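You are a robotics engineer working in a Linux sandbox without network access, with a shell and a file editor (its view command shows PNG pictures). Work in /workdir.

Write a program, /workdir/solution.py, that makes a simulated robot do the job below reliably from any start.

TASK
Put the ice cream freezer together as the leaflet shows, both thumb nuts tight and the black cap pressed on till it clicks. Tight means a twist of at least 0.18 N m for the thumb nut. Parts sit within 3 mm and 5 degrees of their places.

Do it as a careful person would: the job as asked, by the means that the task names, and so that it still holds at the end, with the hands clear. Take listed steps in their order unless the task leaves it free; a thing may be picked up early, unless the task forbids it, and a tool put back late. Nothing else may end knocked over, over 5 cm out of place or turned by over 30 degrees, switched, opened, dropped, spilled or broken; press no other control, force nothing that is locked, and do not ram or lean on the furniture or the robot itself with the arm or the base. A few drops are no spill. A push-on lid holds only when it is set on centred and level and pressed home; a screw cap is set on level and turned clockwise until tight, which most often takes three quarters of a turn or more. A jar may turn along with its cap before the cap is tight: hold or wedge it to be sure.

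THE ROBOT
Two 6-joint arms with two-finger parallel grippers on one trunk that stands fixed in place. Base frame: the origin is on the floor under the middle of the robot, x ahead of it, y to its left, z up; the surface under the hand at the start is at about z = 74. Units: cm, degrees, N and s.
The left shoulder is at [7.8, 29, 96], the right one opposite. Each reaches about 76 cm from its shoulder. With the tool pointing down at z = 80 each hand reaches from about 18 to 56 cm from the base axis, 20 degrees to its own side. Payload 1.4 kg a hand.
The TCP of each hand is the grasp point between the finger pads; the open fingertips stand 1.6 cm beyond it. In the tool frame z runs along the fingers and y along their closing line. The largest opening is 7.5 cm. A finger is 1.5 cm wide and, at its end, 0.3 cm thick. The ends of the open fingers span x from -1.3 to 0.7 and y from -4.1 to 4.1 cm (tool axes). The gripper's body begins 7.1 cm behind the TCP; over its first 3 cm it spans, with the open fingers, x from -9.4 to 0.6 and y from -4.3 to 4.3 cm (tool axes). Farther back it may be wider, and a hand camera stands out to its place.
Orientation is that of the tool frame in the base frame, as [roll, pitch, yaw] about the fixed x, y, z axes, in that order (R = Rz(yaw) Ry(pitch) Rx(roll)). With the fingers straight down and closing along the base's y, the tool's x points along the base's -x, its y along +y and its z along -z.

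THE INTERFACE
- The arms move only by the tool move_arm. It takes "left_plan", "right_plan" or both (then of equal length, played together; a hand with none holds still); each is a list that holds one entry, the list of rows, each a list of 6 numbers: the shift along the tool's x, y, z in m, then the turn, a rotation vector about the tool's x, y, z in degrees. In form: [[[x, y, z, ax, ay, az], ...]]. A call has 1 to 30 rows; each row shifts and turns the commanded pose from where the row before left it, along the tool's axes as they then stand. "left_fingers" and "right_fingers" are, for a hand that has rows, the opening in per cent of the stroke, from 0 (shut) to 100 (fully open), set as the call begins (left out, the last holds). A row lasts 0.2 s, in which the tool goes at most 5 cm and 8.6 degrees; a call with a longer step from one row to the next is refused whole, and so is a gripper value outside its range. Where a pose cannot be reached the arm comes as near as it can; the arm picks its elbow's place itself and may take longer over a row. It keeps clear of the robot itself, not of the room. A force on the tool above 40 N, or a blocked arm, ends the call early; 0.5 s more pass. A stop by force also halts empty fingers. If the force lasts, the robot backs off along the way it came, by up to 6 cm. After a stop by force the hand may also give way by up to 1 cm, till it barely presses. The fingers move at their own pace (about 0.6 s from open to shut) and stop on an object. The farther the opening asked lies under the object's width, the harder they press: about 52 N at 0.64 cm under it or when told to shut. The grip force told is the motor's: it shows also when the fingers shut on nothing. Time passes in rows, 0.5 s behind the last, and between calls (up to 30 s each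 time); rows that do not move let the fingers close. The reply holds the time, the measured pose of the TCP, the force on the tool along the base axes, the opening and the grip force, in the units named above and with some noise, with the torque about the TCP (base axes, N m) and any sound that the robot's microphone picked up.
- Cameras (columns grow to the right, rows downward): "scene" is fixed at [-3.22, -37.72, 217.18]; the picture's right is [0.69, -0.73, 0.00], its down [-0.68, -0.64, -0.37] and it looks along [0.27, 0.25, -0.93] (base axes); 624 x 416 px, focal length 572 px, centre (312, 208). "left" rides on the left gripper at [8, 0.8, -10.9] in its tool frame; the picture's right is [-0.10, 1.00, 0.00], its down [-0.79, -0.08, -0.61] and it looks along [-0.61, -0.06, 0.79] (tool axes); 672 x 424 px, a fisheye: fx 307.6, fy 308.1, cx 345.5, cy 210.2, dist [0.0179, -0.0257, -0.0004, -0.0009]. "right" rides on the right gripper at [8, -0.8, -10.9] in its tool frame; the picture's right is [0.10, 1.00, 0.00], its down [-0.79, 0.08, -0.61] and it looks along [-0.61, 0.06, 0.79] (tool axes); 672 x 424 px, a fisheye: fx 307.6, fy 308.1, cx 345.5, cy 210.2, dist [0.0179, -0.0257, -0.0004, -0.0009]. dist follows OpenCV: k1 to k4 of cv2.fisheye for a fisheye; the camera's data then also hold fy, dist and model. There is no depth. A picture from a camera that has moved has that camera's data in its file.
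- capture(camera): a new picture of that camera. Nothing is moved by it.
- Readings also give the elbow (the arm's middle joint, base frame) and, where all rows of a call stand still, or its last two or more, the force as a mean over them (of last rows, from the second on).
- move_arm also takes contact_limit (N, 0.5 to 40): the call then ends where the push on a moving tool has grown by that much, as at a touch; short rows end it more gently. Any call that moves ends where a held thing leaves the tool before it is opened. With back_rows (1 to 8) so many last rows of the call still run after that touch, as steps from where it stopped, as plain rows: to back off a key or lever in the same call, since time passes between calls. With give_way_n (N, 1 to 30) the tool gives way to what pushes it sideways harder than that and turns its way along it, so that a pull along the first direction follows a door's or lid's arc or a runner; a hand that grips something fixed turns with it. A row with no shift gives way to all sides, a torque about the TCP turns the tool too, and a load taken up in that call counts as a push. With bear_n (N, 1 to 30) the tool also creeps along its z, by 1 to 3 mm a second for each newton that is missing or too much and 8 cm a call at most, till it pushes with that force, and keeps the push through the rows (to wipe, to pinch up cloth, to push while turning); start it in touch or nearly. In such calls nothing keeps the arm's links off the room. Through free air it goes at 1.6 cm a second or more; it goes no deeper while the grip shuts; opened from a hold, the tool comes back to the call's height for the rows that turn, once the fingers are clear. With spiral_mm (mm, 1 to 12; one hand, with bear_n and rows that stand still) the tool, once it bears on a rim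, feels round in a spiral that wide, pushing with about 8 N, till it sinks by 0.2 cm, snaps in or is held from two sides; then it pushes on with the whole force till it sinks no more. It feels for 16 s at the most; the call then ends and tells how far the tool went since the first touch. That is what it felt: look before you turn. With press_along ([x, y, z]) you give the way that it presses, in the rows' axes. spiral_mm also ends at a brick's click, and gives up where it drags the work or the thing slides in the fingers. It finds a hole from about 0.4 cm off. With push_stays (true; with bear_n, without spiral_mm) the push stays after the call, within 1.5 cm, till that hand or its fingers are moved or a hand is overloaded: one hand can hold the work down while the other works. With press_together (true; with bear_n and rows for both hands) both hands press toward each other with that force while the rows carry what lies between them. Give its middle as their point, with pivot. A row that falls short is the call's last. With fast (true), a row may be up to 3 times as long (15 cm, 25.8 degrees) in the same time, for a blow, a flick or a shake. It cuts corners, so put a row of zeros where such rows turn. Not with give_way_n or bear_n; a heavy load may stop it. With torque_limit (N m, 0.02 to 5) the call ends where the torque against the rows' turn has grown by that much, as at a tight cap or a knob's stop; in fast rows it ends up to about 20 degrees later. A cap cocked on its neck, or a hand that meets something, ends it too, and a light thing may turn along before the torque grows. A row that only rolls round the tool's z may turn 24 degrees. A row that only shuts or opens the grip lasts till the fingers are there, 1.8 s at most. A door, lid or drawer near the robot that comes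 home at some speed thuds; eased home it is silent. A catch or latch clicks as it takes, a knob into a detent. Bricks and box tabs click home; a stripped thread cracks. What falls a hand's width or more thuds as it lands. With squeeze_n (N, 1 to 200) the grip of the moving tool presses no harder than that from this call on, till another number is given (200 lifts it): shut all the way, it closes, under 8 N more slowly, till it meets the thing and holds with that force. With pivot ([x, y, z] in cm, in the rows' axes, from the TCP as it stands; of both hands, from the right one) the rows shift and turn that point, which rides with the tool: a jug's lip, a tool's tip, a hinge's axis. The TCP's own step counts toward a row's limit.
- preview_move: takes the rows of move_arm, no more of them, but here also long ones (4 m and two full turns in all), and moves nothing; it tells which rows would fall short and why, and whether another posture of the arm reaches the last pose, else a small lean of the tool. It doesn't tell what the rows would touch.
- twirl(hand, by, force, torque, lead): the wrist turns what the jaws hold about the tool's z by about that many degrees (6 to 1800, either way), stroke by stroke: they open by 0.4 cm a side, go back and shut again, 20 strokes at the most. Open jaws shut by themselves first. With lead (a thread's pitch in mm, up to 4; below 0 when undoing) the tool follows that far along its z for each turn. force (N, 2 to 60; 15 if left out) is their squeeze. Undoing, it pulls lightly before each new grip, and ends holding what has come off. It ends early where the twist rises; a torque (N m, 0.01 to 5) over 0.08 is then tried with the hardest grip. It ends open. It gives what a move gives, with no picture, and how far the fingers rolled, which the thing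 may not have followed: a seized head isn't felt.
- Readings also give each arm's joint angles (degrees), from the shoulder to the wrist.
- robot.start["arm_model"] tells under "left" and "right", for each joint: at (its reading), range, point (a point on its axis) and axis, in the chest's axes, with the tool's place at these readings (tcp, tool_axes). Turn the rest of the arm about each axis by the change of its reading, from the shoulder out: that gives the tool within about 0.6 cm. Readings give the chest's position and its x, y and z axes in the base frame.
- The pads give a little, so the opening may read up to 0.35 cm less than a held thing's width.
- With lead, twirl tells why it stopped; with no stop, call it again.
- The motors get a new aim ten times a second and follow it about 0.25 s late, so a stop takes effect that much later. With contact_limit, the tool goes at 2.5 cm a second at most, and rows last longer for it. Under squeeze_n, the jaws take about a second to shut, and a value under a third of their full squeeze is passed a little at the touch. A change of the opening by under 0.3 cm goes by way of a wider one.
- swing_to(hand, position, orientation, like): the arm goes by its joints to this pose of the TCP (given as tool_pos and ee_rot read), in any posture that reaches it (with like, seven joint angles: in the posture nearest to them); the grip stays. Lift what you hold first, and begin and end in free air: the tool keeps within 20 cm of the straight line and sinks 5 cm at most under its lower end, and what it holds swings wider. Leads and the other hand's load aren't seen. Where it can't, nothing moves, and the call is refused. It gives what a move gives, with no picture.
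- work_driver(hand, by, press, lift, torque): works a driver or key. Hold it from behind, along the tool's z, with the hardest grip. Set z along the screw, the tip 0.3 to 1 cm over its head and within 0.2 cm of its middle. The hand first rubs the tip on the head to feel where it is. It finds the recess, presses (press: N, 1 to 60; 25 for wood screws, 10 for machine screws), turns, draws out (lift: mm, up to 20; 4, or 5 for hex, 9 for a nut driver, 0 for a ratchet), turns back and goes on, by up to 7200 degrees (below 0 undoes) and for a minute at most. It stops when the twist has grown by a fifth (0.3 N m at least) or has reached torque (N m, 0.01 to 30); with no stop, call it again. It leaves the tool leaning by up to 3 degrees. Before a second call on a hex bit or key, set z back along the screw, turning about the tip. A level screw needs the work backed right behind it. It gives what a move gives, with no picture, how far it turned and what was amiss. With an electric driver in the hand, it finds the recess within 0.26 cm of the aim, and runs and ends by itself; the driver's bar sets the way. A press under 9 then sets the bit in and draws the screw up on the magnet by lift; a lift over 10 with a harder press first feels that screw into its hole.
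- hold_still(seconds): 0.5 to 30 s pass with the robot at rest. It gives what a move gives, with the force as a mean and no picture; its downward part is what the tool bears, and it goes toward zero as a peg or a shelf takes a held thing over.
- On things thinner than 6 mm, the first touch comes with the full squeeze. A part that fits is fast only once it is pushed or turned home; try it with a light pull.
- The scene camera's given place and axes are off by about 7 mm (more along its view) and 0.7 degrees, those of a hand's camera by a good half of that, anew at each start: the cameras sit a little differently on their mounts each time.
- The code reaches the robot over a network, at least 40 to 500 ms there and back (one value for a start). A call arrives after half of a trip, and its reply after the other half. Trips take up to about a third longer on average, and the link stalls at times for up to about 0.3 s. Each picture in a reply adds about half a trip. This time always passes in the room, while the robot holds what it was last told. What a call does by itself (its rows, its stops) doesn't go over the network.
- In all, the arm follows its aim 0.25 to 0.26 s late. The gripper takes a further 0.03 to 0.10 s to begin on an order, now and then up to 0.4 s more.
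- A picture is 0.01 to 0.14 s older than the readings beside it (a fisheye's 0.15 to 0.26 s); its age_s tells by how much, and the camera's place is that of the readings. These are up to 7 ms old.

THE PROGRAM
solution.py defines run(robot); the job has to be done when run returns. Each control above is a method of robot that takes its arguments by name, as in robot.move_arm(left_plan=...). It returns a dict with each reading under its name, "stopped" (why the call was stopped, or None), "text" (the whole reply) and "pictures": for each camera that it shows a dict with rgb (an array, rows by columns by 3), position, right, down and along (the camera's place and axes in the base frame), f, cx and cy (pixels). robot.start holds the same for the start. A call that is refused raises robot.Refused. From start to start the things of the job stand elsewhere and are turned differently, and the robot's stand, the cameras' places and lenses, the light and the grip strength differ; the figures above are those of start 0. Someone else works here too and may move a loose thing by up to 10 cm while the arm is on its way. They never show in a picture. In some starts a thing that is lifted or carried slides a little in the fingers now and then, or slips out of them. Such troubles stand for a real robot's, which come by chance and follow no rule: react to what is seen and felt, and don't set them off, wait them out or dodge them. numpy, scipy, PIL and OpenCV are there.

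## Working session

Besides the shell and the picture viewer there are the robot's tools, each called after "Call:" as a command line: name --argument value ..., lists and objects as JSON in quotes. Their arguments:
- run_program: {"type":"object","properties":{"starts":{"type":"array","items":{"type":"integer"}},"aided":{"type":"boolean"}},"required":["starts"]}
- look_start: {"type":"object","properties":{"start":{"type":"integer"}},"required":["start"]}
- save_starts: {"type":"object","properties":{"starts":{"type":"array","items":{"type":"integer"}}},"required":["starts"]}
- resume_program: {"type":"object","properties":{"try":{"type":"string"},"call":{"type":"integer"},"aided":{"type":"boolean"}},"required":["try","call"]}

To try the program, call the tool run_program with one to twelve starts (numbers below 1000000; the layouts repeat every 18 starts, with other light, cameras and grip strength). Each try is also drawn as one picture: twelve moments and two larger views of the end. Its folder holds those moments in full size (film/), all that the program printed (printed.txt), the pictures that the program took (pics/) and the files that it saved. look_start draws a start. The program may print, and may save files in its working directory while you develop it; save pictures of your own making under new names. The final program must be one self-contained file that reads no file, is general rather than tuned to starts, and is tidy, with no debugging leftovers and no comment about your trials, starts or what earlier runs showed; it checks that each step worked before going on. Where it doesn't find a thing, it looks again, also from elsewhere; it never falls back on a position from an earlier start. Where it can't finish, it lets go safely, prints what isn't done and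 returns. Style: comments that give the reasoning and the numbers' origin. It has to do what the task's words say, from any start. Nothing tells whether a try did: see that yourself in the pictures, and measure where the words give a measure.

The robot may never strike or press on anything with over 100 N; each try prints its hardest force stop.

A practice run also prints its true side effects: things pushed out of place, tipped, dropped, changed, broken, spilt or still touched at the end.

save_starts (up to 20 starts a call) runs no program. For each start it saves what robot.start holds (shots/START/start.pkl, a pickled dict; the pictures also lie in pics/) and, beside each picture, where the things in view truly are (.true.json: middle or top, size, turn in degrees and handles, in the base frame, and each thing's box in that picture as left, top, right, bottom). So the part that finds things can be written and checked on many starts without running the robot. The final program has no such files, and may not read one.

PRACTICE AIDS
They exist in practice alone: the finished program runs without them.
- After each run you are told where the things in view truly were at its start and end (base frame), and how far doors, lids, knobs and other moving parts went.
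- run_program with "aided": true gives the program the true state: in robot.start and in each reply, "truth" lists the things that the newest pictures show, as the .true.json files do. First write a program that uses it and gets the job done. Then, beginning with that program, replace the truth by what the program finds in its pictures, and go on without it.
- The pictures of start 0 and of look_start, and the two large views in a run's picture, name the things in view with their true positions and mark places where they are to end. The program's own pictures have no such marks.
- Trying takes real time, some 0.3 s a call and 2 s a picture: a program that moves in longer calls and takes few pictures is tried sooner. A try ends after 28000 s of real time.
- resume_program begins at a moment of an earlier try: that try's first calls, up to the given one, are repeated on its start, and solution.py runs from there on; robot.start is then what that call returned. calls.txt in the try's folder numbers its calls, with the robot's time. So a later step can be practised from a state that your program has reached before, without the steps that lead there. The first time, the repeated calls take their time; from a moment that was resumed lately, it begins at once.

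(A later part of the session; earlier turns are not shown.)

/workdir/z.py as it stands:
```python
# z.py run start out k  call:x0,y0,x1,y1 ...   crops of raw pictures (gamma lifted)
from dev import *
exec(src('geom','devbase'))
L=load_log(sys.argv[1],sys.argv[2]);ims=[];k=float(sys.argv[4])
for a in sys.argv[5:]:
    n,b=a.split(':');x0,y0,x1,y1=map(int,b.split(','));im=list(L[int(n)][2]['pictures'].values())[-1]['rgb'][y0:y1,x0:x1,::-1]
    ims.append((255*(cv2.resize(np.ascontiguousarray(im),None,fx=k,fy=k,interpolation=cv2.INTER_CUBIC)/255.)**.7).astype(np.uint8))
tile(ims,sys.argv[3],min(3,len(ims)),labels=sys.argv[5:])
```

```bash
cd /workdir && for d in runs/013*; do echo == $d; grep -v "^  see.*[^!J]$" $d/dbg.txt | grep -v "^at grip\|^shut\|^lifted\|=== state" | cut -c1-150; done
```

```text
== runs/013_start0
PICK canister left cost 0.29233978952878836 lean 16.001610703956374 at [31.59 36.42 84.91]
   in hand moved [ 0.04  0.19  0.07  0.3   0.68 -2.11]
      truth cream canister [32.7, 32.6, 81.8] 136.0 1 [76.1, 87.5]
   # 10 move_arm stopped in row 7 (left hand): the held thing left the tool; the commanded pose is now the measured one {'stopped in row 7 (left hand)
TROUBLE the canister left the fingers
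REFIND canister [ 31.7  38.5  74.    0.    0.  146. ]
PICK canister left cost 0.2856345494309005 lean 16.000000000000085 at [29.55 41.74 84.92]
   in hand moved [ 0.03  0.22  0.02  0.43  0.71 -1.87]
      truth cream canister [30.9, 38.3, 81.8] 144.0 1 [76.1, 87.5]
  see 23 left pail 335:0.96/2.5, canister 321:0.96/1.2J
   gate pail 12.89 off [-0.14 -0.27 -0.06] [ 0.29 -0.66 -1.49] F [0.6 0.4 0.9]
   gate pail 2.11 off [-0.11 -0.26 10.72] [ 0.35 -0.65 -1.52] F [0.6 0.4 0.9]
   gate pail 2.11 off [-0.3  -0.07 -0.32] [ 0.27  0.51 -0.04] F [ 0.2 -0.5  0.3]
   gate pail 2.11 off [-0.21  0.18 -0.34] [0.18 0.54 0.08] F [ 4.1 -2.7 -2.2]
   gate pail 2.11 off [-0.02  0.11 -0.13] [0.05 0.08 0.07] F [-1.1 -0.3 -3.8]
      truth cream canister [46.2, 11.7, 82.1] 101.0 0 [76.4, 87.7]
      truth dasher [24.9, 17.4, 81.9] -90.0 0 [74.0, 89.8]
   sunk 0 -0.08096239292709129 F [1.1 1.  0.8]
   seen [-0.04  0.04  1.11] 0.2929829581765859
      truth cream canister [46.2, 11.7, 80.8] 101.0 0 [75.2, 86.5]
   released canister [ -0.09   0.04   1.09  -0.19  -0.03 119.92]
      truth cream canister [46.2, 11.7, 80.8] 101.0 0 [75.2, 86.4]
PICK dasher left cost 1.126338288824114 lean 23.963156526746786 at [24.71 17.88 86.93]
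   in hand moved [ 0.08  0.05 -0.08  0.04 -0.03 -0.18]
      truth dasher [24.6, 17.6, 84.3] -90.0 0 [76.4, 92.2]
   gate canister 11.2 off [-0.2  -0.3   0.36] [-0.44  0.81 -0.34] F [ 0.4 -0.4  0.8]
   gate canister 11.2 off [-0.08  0.15 -0.4 ] [ 0.34  0.55 -0.05] F [ 5.9 -3.   0.9]
   gate canister 11.2 off [ 0.01  0.07 -0.19] [0.16 0.24 0.04] F [ 5.2 -2.1 -0.2]
      truth dasher [46.1, 11.7, 94.6] -19.0 1 [86.7, 102.6]
   sunk 0 -0.2384954320872925 F [ 0.5 -0.2  0.5]
   seen [0.06 0.05 1.35] 0.3768273168206478
      truth dasher [46.1, 11.6, 83.5] -19.0 0 [75.6, 91.4]
   released dasher [ 0.01  0.02  1.32  0.01 -0.18  0.09]
      truth dasher [46.1, 11.6, 83.5] -19.0 0 [75.6, 91.4]
PICK lid left cost 1.143575776828247 lean 31.992494179343964 at [61.17 40.24 76.82]
   in hand moved [-0.04 -0.   -0.04 -0.14  0.26 -0.36]
      truth canister lid [61.1, 40.2, 76.9] -155.0 1 [75.6, 78.1]
   gate dasher 15.8 off [ 0.23 -0.37  1.5 ] [-0.71 -0.51 -0.45] F [1.1 0.5 2.9]
   gate dasher 15.8 off [-0.07 -0.03 -0.04] [0.14 0.17 0.  ] F [ 1.2 -0.1  1.5]
   gate canister 11.2 off [-0.1  -0.1   4.88] [ 0.13  0.18 -0.02] F [ 1.2 -0.1  1.5]
   gate canister 11.2 off [-0.04 -0.07  0.  ] [-0.06 -0.14  0.06] F [-2.6  0.3  0.8]
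      truth dasher [46.1, 11.6, 83.5] -19.0 0 [75.6, 91.4]
      truth canister lid [46.1, 11.6, 87.9] 177.0 0 [86.7, 89.1]
   sunk 0 -0.0906140401817428 F [ 0.3 -0.5  4.2]
   seen [ 0.02 -0.05 11.7 ] 0.23414500155007986
      truth canister lid [46.2, 11.6, 87.0] 177.0 0 [85.8, 88.2]
   released lid [  -0.05   -0.05   11.74    0.56    0.09 -164.89]
      truth canister lid [46.2, 11.6, 87.0] 177.0 0 [85.8, 88.1]
PICK bridge left cost 9.023568516317336 lean 48.40660916394785 at [ 48.45 -16.58  76.44]
   in hand moved [-0.08  0.02 -0.04  0.03  0.04  0.22]
      truth bridge [47.6, -21.1, 76.2] -93.0 2 [75.4, 77.0]
   gate dasher 15.8 off [-0.09  0.06  0.49] [ 1.05  1.37 -0.8 ] F [-0.2 -1.   1. ]
   gate dasher 15.8 off [-0.11  0.2  -0.18] [ 0.41  0.79 -0.08] F [0.8 1.3 1. ]
   gate dasher 15.8 off [-0.11  0.   -0.09] [ 0.35  0.42 -0.08] F [ 4.  -1.  -1.2]
   gate pail 15.9 off [-0.25  0.01  1.23] [ 0.36  0.43 -0.1 ] F [ 4.  -1.  -1.2]
   gate pail 15.9 off [-0.13 -0.08 -0.26] [ 0.33  0.39 -0.13] F [ 0.3 -1.1  0.8]
   gate pail 15.9 off [ 0.04 -0.03  0.19] [-0.31 -0.26  0.04] F [ 3.3 -2.1 -0.9]
      truth dasher [46.1, 11.6, 83.5] -19.0 0 [75.6, 91.4]
      truth bridge [46.2, 11.6, 91.0] -19.0 0 [90.5, 91.5]
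   sunk 0 0.5952703094323173 F [ 1.8 -0.8  1.1]
   seen [-0.01 -0.01 14.78] 0.6918465870154473
   sunk 1 0.03597374466283476 F [ 1.  -2.1 -2.4]
  see 101 left pail 733:0.77/1.1, bridge 160:0.76/0.9J
   seen [ 0.12  0.01 14.16] 0.17312660193870247
      truth bridge [46.4, 11.6, 88.8] -19.0 0 [88.3, 89.2]
   released bridge [ 0.12  0.02 14.17  0.35 -0.08  0.26]
      truth bridge [46.4, 11.6, 88.8] -19.0 0 [88.3, 89.2]
PICK nut left cost 2.597670275092905 lean 40.0 at [ 54.84 -10.4   75.9 ]
  see 106 left nut 87:0.93/2.2J
   in hand moved [ 0.    0.03 -0.01 -0.4   0.79 -0.51]
      truth thumb nut [55.0, -10.0, 76.2] -100.0 3 [75.4, 77.1]
      truth thumb nut [35.4, -19.1, 74.7] 13.0 0 [74.0, 75.5]
   # 115 move_arm stopped in row 9 (left hand): the held thing left the tool; the commanded pose is now the measured one {'stopped in row 9 (left hand
TROUBLE the nut left the fingers
REFIND nut [ 55.2 -13.8  74.    0.    0.  122. ]
PICK nut right cost 2.9697900410382965 lean 40.0 at [ 54.67 -13.96  75.9 ]
   # 118 move_arm None {'left hand out of reach, approached as far as the arm can': 'row 26 (row 26: joint 4 at its end (1 is at the shoulder); short 
  see 120 right pail 227:0.87/1.4, nut!! 92:0.74/6.8J
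TROUBLE the nut is not where it was
REFIND nut [ 55.2 -13.8  74.    0.    0.  122. ]
PICK nut right cost 2.7541411881106086 lean 40.0 at [ 54.67 -13.96  75.9 ]
  see 123 right pail 241:0.87/2.2, nut!! 90:0.68/6.9J
TROUBLE the nut is not where it was
REFIND nut [ 55.2 -13.8  74.    0.    0.  122. ]
PICK nut right cost 2.659263126961896 lean 40.0 at [ 54.67 -13.96  75.9 ]
TROUBLE the nut is not where it was
REFIND nut [ 55.2 -13.8  74.    0.    0.  122. ]
      truth thumb nut [55.2, -13.8, 74.7] 122.0 180 [74.0, 75.5]
Traceback (most recent call last):
  File "solution.py", line 1271, in run
    try: main(rec,start_no())
         ~~~~^^^^^^^^^^^^^^^^
  File "solution.py", line 1311, in main
    p=P['nut'];A,home=carry(job,p);dump(job,'nut_held')
                      ~~~~~^^^^^^^
  File "solution.py", line 1297, in carry
    try: home=job.lower(p);tr(job.rig.robot,p.name,'dasher');return A,home
              ~~~~~~~~~^^^
  File "solution.py", line 1097, in lower
    tool, _ = self.best_pose(arm, [(T @ G, extra) for T, extra in self.seats(part)], lift_of(kind), kind.width + 1, self.obstacles())
              ~~~~~~~~~~~~~~^^^^^^^^^^^^^^^^^^^^^^^^^^^^^^^^^^^^^^^^^^^^^^^^^^^^^^^^^^^^^^^^^^^^^^^^^^^^^^^^^^^^^^^^^^^^^^^^^^^^^^^^^
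  File "solution.py", line 945, in best_pose
    for cost, i in sorted((extra + self.strain(arm, T, lift), i) for i, (T, extra) in enumerate(choices)):
                   ~~~~~~^^^^^^^^^^^^^^^^^^^^^^^^^^^^^^^^^^^^^^^^^^^^^^^^^^^^^^^^^^^^^^^^^^^^^^^^^^^^^^^^
  File "solution.py", line 945, in <genexpr>
    for cost, i in sorted((extra + self.strain(arm, T, lift), i) for i, (T, extra) in enumerate(choices)):
                                   ~~~~~~~~~~~^^^^^^^^^^^^^^
  File "solution.py", line 934, in strain
    slack = arm.slack(T)
            ^^^^^^^^^
AttributeError: 'NoneType' object has no attribute 'slack'
== runs/013_start3
PICK canister left cost 0.6442954955746363 lean 24.010824603631335 at [55.75 32.53 84.91]
   # 1 move_arm None {'right hand out of reach, approached as far as the arm can': 'row 19 (row 19: joint 4 at its end (1 is at the shoulder); short b
   in hand moved [ 0.54 -0.25  0.    0.39 -1.34 -3.6 ]
      truth cream canister [54.4, 28.5, 80.9] -143.0 4 [75.0, 86.8]
   gate pail 12.89 off [-0.03 -0.07  0.79] [ 0.74 -0.22  0.02] F [ 6.2 -4.1  0.4]
   gate pail 2.11 off [-0.02 -0.06 11.57] [ 0.78 -0.25  0.22] F [ 6.2 -4.1  0.4]
   gate pail 2.11 off [-0.04  0.2   0.08] [ 0.28 -0.24  0.04] F [-0.3 -1.1  0.6]
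   gate pail 2.11 off [-0.15  0.18 -0.06] [0.08 0.19 0.09] F [-3.5  2.7 -1.7]
   gate pail 2.11 off [-0.19  0.19 -0.14] [0.14 0.27 0.07] F [-4.   2.5 -2.5]
   gate pail 2.11 off [-0.12  0.17 -0.17] [0.15 0.24 0.02] F [-5.6  3.7 -2.3]
      truth cream canister [43.8, 1.3, 82.0] -171.0 1 [76.3, 87.7]
      truth dasher [23.8, 7.9, 81.9] -62.0 0 [74.0, 89.8]
   sunk 0 -0.06484773345937178 F [-0.8  1.3  0.6]
   seen [0.13 0.22 1.09] 0.2612487289092455
      truth cream canister [44.0, 1.0, 80.8] -171.0 0 [75.2, 86.4]
   released canister [  0.04   0.17   1.1    0.26   0.04 -75.16]
      truth cream canister [44.0, 1.0, 80.8] -171.0 0 [75.2, 86.4]
PICK dasher right cost 0.6826201836631649 lean 23.980653641440227 at [23.64  7.45 86.92]
   # 28 move_arm None {'left hand out of reach, approached as far as the arm can': 'row 25 (row 25: joint 4 at its end (1 is at the shoulder); short b
   in hand moved [-0.12  0.03 -0.08 -0.01  0.19 -0.28]
      truth dasher [23.5, 7.3, 83.9] -62.0 1 [75.9, 91.9]
   gate canister 11.2 off [-0.27  0.14  0.15] [-0.25  0.47 -0.18] F [-2.4 -2.7 -2.1]
   gate canister 11.2 off [-0.22  0.03 -0.18] [-0.17  0.33  0.14] F [5.9 5.7 1.7]
   gate canister 11.2 off [ 0.1  -0.13  0.05] [-0.12 -0.06  0.1 ] F [-3.6 -2.7 -4.9]
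   gate canister 11.2 off [ 0.16 -0.04  0.19] [ 0.04 -0.17 -0.1 ] F [-0.2 -0.5 -2.9]
      truth dasher [44.1, 0.9, 95.0] -93.0 0 [87.1, 102.9]
   sunk 0 -0.15627560977877053 F [0.9 2.  0.6]
   seen [-0.16  0.41  1.46] 0.22786026367483211
      truth dasher [44.2, 1.1, 83.6] -93.0 0 [75.7, 91.5]
   released dasher [-0.11  0.37  1.35 -0.01 -0.09  0.13]
      truth dasher [44.2, 1.1, 83.5] -93.0 0 [75.6, 91.4]
PICK lid left cost 0.6452518717481575 lean 24.00656731721392 at [38.07 35.28 76.86]
   # 52 move_arm None {'right hand out of reach, approached as far as the arm can': 'row 28 (row 28: joint 4 at its end (1 is at the shoulder); short 
   in hand moved [-0.03  0.11 -0.01  0.19  0.28  0.26]
      truth canister lid [38.3, 35.2, 77.7] -97.0 0 [76.5, 78.9]
   gate dasher 15.8 off [-0.46 -0.28  0.62] [ 0.08  0.11 -0.9 ] F [ 2.2 -1.3  1.7]
   gate dasher 15.8 off [-0.32 -0.09 -0.3 ] [ 0.2   0.19 -0.12] F [ 0.4 -1.2  1. ]
   gate dasher 15.8 off [-0.14  0.17  0.07] [0.41 0.51 0.43] F [-7.1  4.6 -3.1]
   gate dasher 15.8 off [ 0.17 -0.    0.05] [-0.11 -0.31  0.23] F [ 5.6 -4.8  0.7]
   gate dasher 15.8 off [-0.03  0.12  0.03] [ 0.15 -0.04  0.13] F [ 4.7 -4.8  0.8]
   gate canister 11.2 off [0.16 0.15 4.96] [ 0.16 -0.04  0.23] F [ 4.7 -4.8  0.8]
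   gate canister 11.2 off [0.19 0.09 0.47] [-0.2  -0.44  0.15] F [0.5 0.2 1.5]
   gate canister 11.2 off [0.15 0.12 0.1 ] [-0.19 -0.43  0.22] F [1.5 0.2 1. ]
   gate canister 11.2 off [-0.05  0.2  -0.15] [0.21 0.25 0.16] F [-5.   4.2 -2.2]
   gate canister 11.2 off [ 0.    0.12 -0.09] [0.1  0.09 0.2 ] F [-5.2  4.4 -2.2]
      truth dasher [44.2, 1.1, 83.5] -93.0 0 [75.6, 91.5]
      truth canister lid [44.1, 1.2, 87.8] -145.0 1 [86.6, 89.1]
   sunk 0 -0.022266766465481425 F [0.  0.5 2.7]
  see 83 left pail 911:0.81/0.5, lid 243:0.77/0.7J
   seen [ 0.03  0.25 11.84] 2.4508762408011693
      truth canister lid [44.2, 1.0, 87.0] -146.0 0 [85.8, 88.2]
   released lid [  0.01   0.24  11.85  -1.56   0.28 -43.53]
      truth canister lid [44.2, 1.0, 87.0] -146.0 0 [85.8, 88.1]
PICK bridge right cost 2.2280812839067523 lean 16.000763728720273 at [ 34.55 -33.03  76.62]
   # 87 move_arm None {'left hand out of reach, approached as far as the arm can': 'row 25 (row 25: joint 4 at its end (1 is at the shoulder); short b
   in hand moved [-0.11  0.    0.05  0.4   0.   -0.21]
      truth bridge [35.2, -30.2, 78.2] -111.0 1 [77.7, 78.7]
   gate dasher 15.8 off [-0.18 -0.01  0.9 ] [ 0.09  0.32 -0.18] F [5.6 3.7 0.4]
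   gate dasher 15.8 off [-0.09 -0.07 -0.16] [-0.24  0.51 -0.04] F [ 2.2  1.8 -1.2]
   gate pail 15.9 off [ 0.2  -0.03  1.19] [-0.25  0.63 -0.06] F [ 2.2  1.8 -1.2]
   gate pail 15.9 off [ 0.1   0.   -0.51] [-0.11  0.46 -0.08] F [ 6.8  4.1 -0.4]
   gate pail 15.9 off [ 0.    0.07 -0.11] [-0.12  0.    0.11] F [7.7 4.  0. ]
      truth dasher [44.2, 1.1, 83.5] -93.0 0 [75.6, 91.4]
      truth bridge [43.9, 1.0, 90.8] -93.0 1 [90.3, 91.3]
   sunk 0 0.8502925064948421 F [7.9 4.2 1.2]
   seen [-0.13  0.05 15.06] 0.3363028411143635
   sunk 1 0.8189419788882368 F [5.2 3.2 3. ]
   seen [-0.23  0.08 15.05] 1.530953299847364
   sunk 2 0.8450080481654858 F [5.9 4.  3.7]
   seen [-0.23  0.08 15.05] 1.4324607731301666
      truth bridge [44.0, 1.1, 89.7] -94.0 2 [88.9, 90.4]
   released bridge [-0.21  0.25 15.05  0.35 -0.27 -0.03]
      truth bridge [44.0, 1.1, 88.8] -94.0 0 [88.3, 89.2]
PICK nut right cost 2.978598777852527 lean 15.995655812531282 at [ 54.44 -28.79  75.97]
   in hand moved [-0.05  0.08 -0.18  0.72  0.01 -0.64]
      truth thumb nut [54.3, -28.8, 76.6] -109.0 1 [75.8, 77.4]
      truth thumb nut [30.9, -7.7, 74.7] 133.0 0 [74.0, 75.5]
   gate pail 15.9 off [0.46 0.15 1.2 ] [ 1.05 -0.57 -0.47] F [ 0.7 -1.4  0.4]
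   gate pail 15.9 off [0.03 0.14 0.03] [ 0.59  0.07 -0.41] F [1.5 0.5 2. ]
   gate pail 15.9 off [-0.12 -0.02 -0.02] [ 0.01  0.24 -0.16] F [-1.3 -1.5  0.2]
   gate pail 15.9 off [-0.05 -0.01 -0.31] [-0.11  0.41 -0.03] F [-4.4 -3.2 -1.5]
      truth dasher [44.1, 1.1, 83.5] -93.0 0 [75.6, 91.4]
      truth thumb nut [43.2, -9.3, 91.0] -18.0 2 [90.2, 91.8]
      truth thumb nut [30.9, -7.7, 74.7] 133.0 0 [74.0, 75.5]
   sunk 0 0.539970277065887 F [3.2 1.2 4.8]
   seen [ 9.89  0.14 15.57] 1.226370357886821
      truth thumb nut [43.4, -9.2, 90.7] -18.0 1 [89.9, 91.5]
      truth thumb nut [30.9, -7.7, 74.7] 133.0 0 [74.0, 75.5]
```

```bash
cd /workdir && grep -n "see.*nut" runs/013_start3/dbg.txt | cut -c1-100; grep -n "see.*nut" runs/013_start0/dbg.txt | cut -c1-100; grep "shut" runs/013_start[03]/dbg.txt | sed 's/.*\] w/w/'; python3 z.py 13 3 v/a.png 6 120:290,100,400,200 122:290,130,400,230 135:290,130,400,230; python3 z.py 13 0 v/b.png 6 108:290,130,400,230 114:290,130,400,230 120:290,90,400,190; python3 -c "
import cv2,numpy as np;cv2.imwrite('/workdir/v/a.png',np.vstack([cv2.imread('/workdir/v/a.png'),cv2.imread('/workdir/v/b.png')]))"
```

```text
1:  see 0 left pail 439:0.94/2.8, bridge 70:0.68/1.6, crank 31:0.96/0.9, lid 143:0.89/1.5, canister 
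2:  see 0 right pail 411:0.95/1.4, bridge 450:0.56/1.2, crank 89:0.83/0.7, lid 77:0.83/1.2, canister
143:  see 116 right nut 92:0.97/2.1
144:  see 118 right nut 99:0.99/2.3
147:  see 124 right nut 71:0.97/2.4
152:  see 127 right pail 621:0.90/1.8, nut 71:0.89/0.8
154:  see 129 right pail 615:0.90/1.2, nut 70:0.94/0.6
156:  see 131 right pail 610:0.91/0.7, nut 70:0.96/0.3
158:  see 133 right pail 611:0.90/1.1, nut 70:0.96/0.4
165:  see 135 right pail 609:0.90/0.9, nut 70:0.93/0.4
1:  see 0 left pail 633:0.95/2.0, bridge 228:0.84/1.1, crank 82:0.97/1.0, lid 76:0.80/1.5, canister 
2:  see 0 right pail 329:0.92/1.0, bridge 112:0.78/2.6, crank 84:0.93/2.6, dasher 72:0.83/1.0, nut 3
134:  see 106 left nut 87:0.93/2.2J
135:  see 108 left nut 98:0.94/0.7
138:  see 114 left nut 68:0.94/0.6
148:  see 120 right pail 227:0.87/1.4, nut!! 92:0.74/6.8J
152:  see 123 right pail 241:0.87/2.2, nut!! 90:0.68/6.9J
156:  see 126 right pail 242:0.88/1.1, nut!! 92:0.45/1.8
w 0.36 51.7
w 0.36 52.5
w 0.9 52.0
w 2.97 52.2
w 3.0 52.4
w 2.52 52.5
w 0.38 52.9
w 0.9 53.1
w 2.91 53.6
w 2.98 52.7
w 2.59 53.5Traceback (most recent call last):
  File "/workdir/z.py", line 6, in <module>
    n,b=a.split(':');x0,y0,x1,y1=map(int,b.split(','));im=list(L[int(n)][2]['pictures'].values())[-1]['rgb'][y0:y1,x0:x1,::-1]
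                                                          ~~~~~~~~~~~~~~~~~~~~~~~~~~~~~~~~~~~~~~~^^^^
IndexError: list index out of range
Traceback (most recent call last):
  File "<string>", line 2, in <module>
    import cv2,numpy as np;cv2.imwrite('/workdir/v/a.png',np.vstack([cv2.imread('/workdir/v/a.png'),cv2.imread('/workdir/v/b.png')]))
                                                          ~~~~~~~~~^^^^^^^^^^^^^^^^^^^^^^^^^^^^^^^^^^^^^^^^^^^^^^^^^^^^^^^^^^^^^^^^^
ValueError: all the input array dimensions except for the concatenation axis must match exactly, but along dimension 1, the array at index 0 has size 1854 and the array at index 1 has size 1980
```

```bash
cd /workdir && ls && ls src runs && wc -l src/*.py && cat mk.sh last.sh && cat src/geom.py
```

```text
__pycache__
crop.py
dev.py
kin0.py
last.sh
mk.sh
mont.py
pics
reach.py
runs
sheet.py
shots
solution.py
src
stack.py
start0
t1.py
t10.py
t11.py
t12.py
t13.py
t14.py
t15.py
t2.py
t3.py
t4.py
t5.py
t6.py
t7.py
t8.py
t9.py
v
z.py
runs:
002_start1
003_start0
004_start2
005_start2
006_start2
007_start2
008_start2
008_start5
009_start2
010_start2
011_start2
012_start2
013_start0
013_start3

src:
arm.py
ba.py
belief.py
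devbase.py
e1.py
e2.py
e3.py
e4.py
e5.py
e6.py
e7.py
ecommon.py
errfit.py
exp_base.py
geom.py
job.py
kinds.py
parts.py
plan.py
shapes0.py
shapes1.py
vis.py
vis0.py
  211 src/arm.py
   40 src/ba.py
   82 src/belief.py
   67 src/devbase.py
   52 src/e1.py
   54 src/e2.py
   30 src/e3.py
    9 src/e4.py
   17 src/e5.py
   15 src/e6.py
   12 src/e7.py
   70 src/ecommon.py
   22 src/errfit.py
   42 src/exp_base.py
  152 src/geom.py
  249 src/job.py
   37 src/kinds.py
   49 src/parts.py
   66 src/plan.py
   54 src/shapes0.py
   29 src/shapes1.py
  300 src/vis.py
  191 src/vis0.py
 1850 total
#!/bin/bash
cd /workdir; for n in "$@"; do cat src/$n.py; echo; echo; done > solution.py; python3 -m py_compile solution.py
cut -c1-200 /workdir/runs/$(ls /workdir/runs | tail -1)/dbg.txt
from functools import cached_property, lru_cache

import cv2
import numpy as np
from scipy.spatial import ConvexHull, cKDTree
from scipy.spatial.transform import Rotation

X, Y, Z = np.eye(3)


def unit(v):
    return v / np.maximum(np.linalg.norm(v, axis=-1, keepdims=True), 1e-12)


def rot(vector):
    """Rotation matrix of a rotation vector in degrees."""
    return cv2.Rodrigues(np.radians(np.asarray(vector, float)))[0]


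def rotvec(R):
    return Rotation.from_matrix(R[:3, :3]).as_rotvec(degrees=True)


def pose(p=(0, 0, 0), R=None):
    T = np.eye(4)
    T[:3, 3] = p
    if R is not None:
        T[:3, :3] = R
    return T


def inv(T):
    return pose(-T[:3, :3].T @ T[:3, 3], T[:3, :3].T)


def apply(T, points):
    return np.asarray(points, float) @ T[:3, :3].T + T[:3, 3]


def shifted(T, by):
    return pose(by) @ T


def turned(T, vector, about):
    R = rot(vector)
    return pose(about - R @ about, R) @ T


def upright(p, yaw=0.0):
    return pose(p, rot(Z * yaw))


def yaw_of(T):
    return np.degrees(np.arctan2(T[1, 0], T[0, 0]))


def tilt_of(T):
    return np.degrees(np.arccos(np.clip(T[2, 2], -1, 1)))


def wrap(angle, period=360.0):
    return (angle + period / 2) % period - period / 2


def heading(yaw):
    return np.array([np.cos(np.radians(yaw)), np.sin(np.radians(yaw)), 0.0])


def between(A, B, t):
    """The pose a share t of the way from A to B."""
    return pose(A[:3, 3] + t * (B[:3, 3] - A[:3, 3]), A[:3, :3] @ rot(t * rotvec(inv(A) @ B)))


def gap(A, B):
    """Distance (cm) and angle (degrees) between two poses."""
    return np.linalg.norm(A[:3, 3] - B[:3, 3]), np.linalg.norm(rotvec(inv(A) @ B))


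def hand_down(yaw=0.0, lean=0.0, roll=0.0):
    """Tool axes with the fingers down and the camera behind them as seen along yaw; then the
    fingers lean forward by lean, and the hand rolls about them by roll."""
    return rot(Z * yaw) @ np.diag([-1.0, 1, -1]) @ rot(-Y * lean) @ rot(Z * roll)


class Chain:
    """Kinematics of one arm, from the robot's own arm model. Joint angles are in degrees."""

    def __init__(self, model, chest):
        used = [0, 1, 3, 4, 5, 6]  # the third entry of the model is no joint on this arm
        self.used = used
        self.points = np.array(model['point'])[used] + chest
        self.axes = unit(np.array(model['axis'])[used])
        self.at = np.array(model['at'])[used]
        self.tool = pose(np.array(model['tcp']) + chest, Rotation.from_matrix(np.array(model['tool_axes']).T).as_matrix())
        self.low, self.high = np.array(model['range'])[used].T
        # Restate the model in the posture with the upper arm upright and the fingers down.
        rest = np.array([0.0, 0, 90, 90, 90, 0])
        self.tool, self.points, self.axes = self.links(rest)
        self.axes, self.at = np.round(self.axes), rest
        self.tool[:3, :3] = np.round(self.tool[:3, :3])
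        self.base = self.points[0]
        self.points[:, 1] = self.tool[1, 3] = self.base[1]
        self.wrist = apply(inv(self.tool), [self.points[5, 0], self.base[1], self.points[4, 2]])

    def links(self, q):
        """Tool pose, and a point and the direction of each joint's axis."""
        M, points, axes = np.eye(4), [], []
        for p, a, angle in zip(self.points, self.axes, q - self.at):
            points.append(apply(M, p))
            axes.append(M[:3, :3] @ a)
            M = M @ turned(np.eye(4), a * angle, p)
        return M @ self.tool, np.array(points), np.array(axes)

    def forward(self, q):
        return self.links(q)[0]

    def inverse(self, T):
        """Joint angles (elbow up) for a tool pose, or None beyond the arm's length."""
        W = apply(T, self.wrist) - self.base
        swing = np.degrees(np.arctan2(W[1], W[0]))
        pitch, side, roll = Rotation.from_matrix(rot(-Z * swing) @ T[:3, :3] @ self.tool[:3, :3].T).as_euler('YXZ', degrees=True)
        shoulder, elbow, knuckle, cross = (self.points[[1, 2, 3, 4]] - self.base)[:, [0, 2]]
        drop = knuckle[1] - cross[1]
        aim = np.array([np.hypot(W[0], W[1]) + drop * np.sin(np.radians(pitch)), W[2] + drop * np.cos(np.radians(pitch))]) - shoulder
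        upper, fore, d = np.linalg.norm(elbow - shoulder), np.linalg.norm(knuckle - elbow), np.linalg.norm(aim)
        if not abs(upper - fore) < d < upper + fore:
            return None
        q2 = np.degrees(np.arctan2(*aim) - np.arccos((upper**2 + d**2 - fore**2) / (2 * upper * d)))
        bend = np.degrees(np.arccos((d**2 - upper**2 - fore**2) / (2 * upper * fore)) - np.arctan2(*(knuckle - elbow)))
        turns = [swing * self.axes[0, 2], q2, bend, pitch - q2 - bend, side * self.axes[4, 0], roll * self.axes[5, 2]]
        return self.at + turns


def adjoint(T):
    """Restates a small motion (shift in cm, turn in rad) from the axes of T in those that T is given in."""
    A = np.zeros((6, 6))
    A[:3, :3] = A[3:, 3:] = T[:3, :3]
    A[:3, 3:] = np.cross(T[:3, 3], T[:3, :3].T).T
    return A


def nudge(motion):
    return pose(motion[:3], rot(np.degrees(motion[3:])))


def motion_of(T):
    return np.r_[T[:3, 3], np.radians(rotvec(T))]


def doubt(shift, turn):
    """Standard deviations of a pose, from cm and degrees (each one number or three)."""
    return np.r_[np.ones(3) * shift, np.radians(np.ones(3) * turn)]
```

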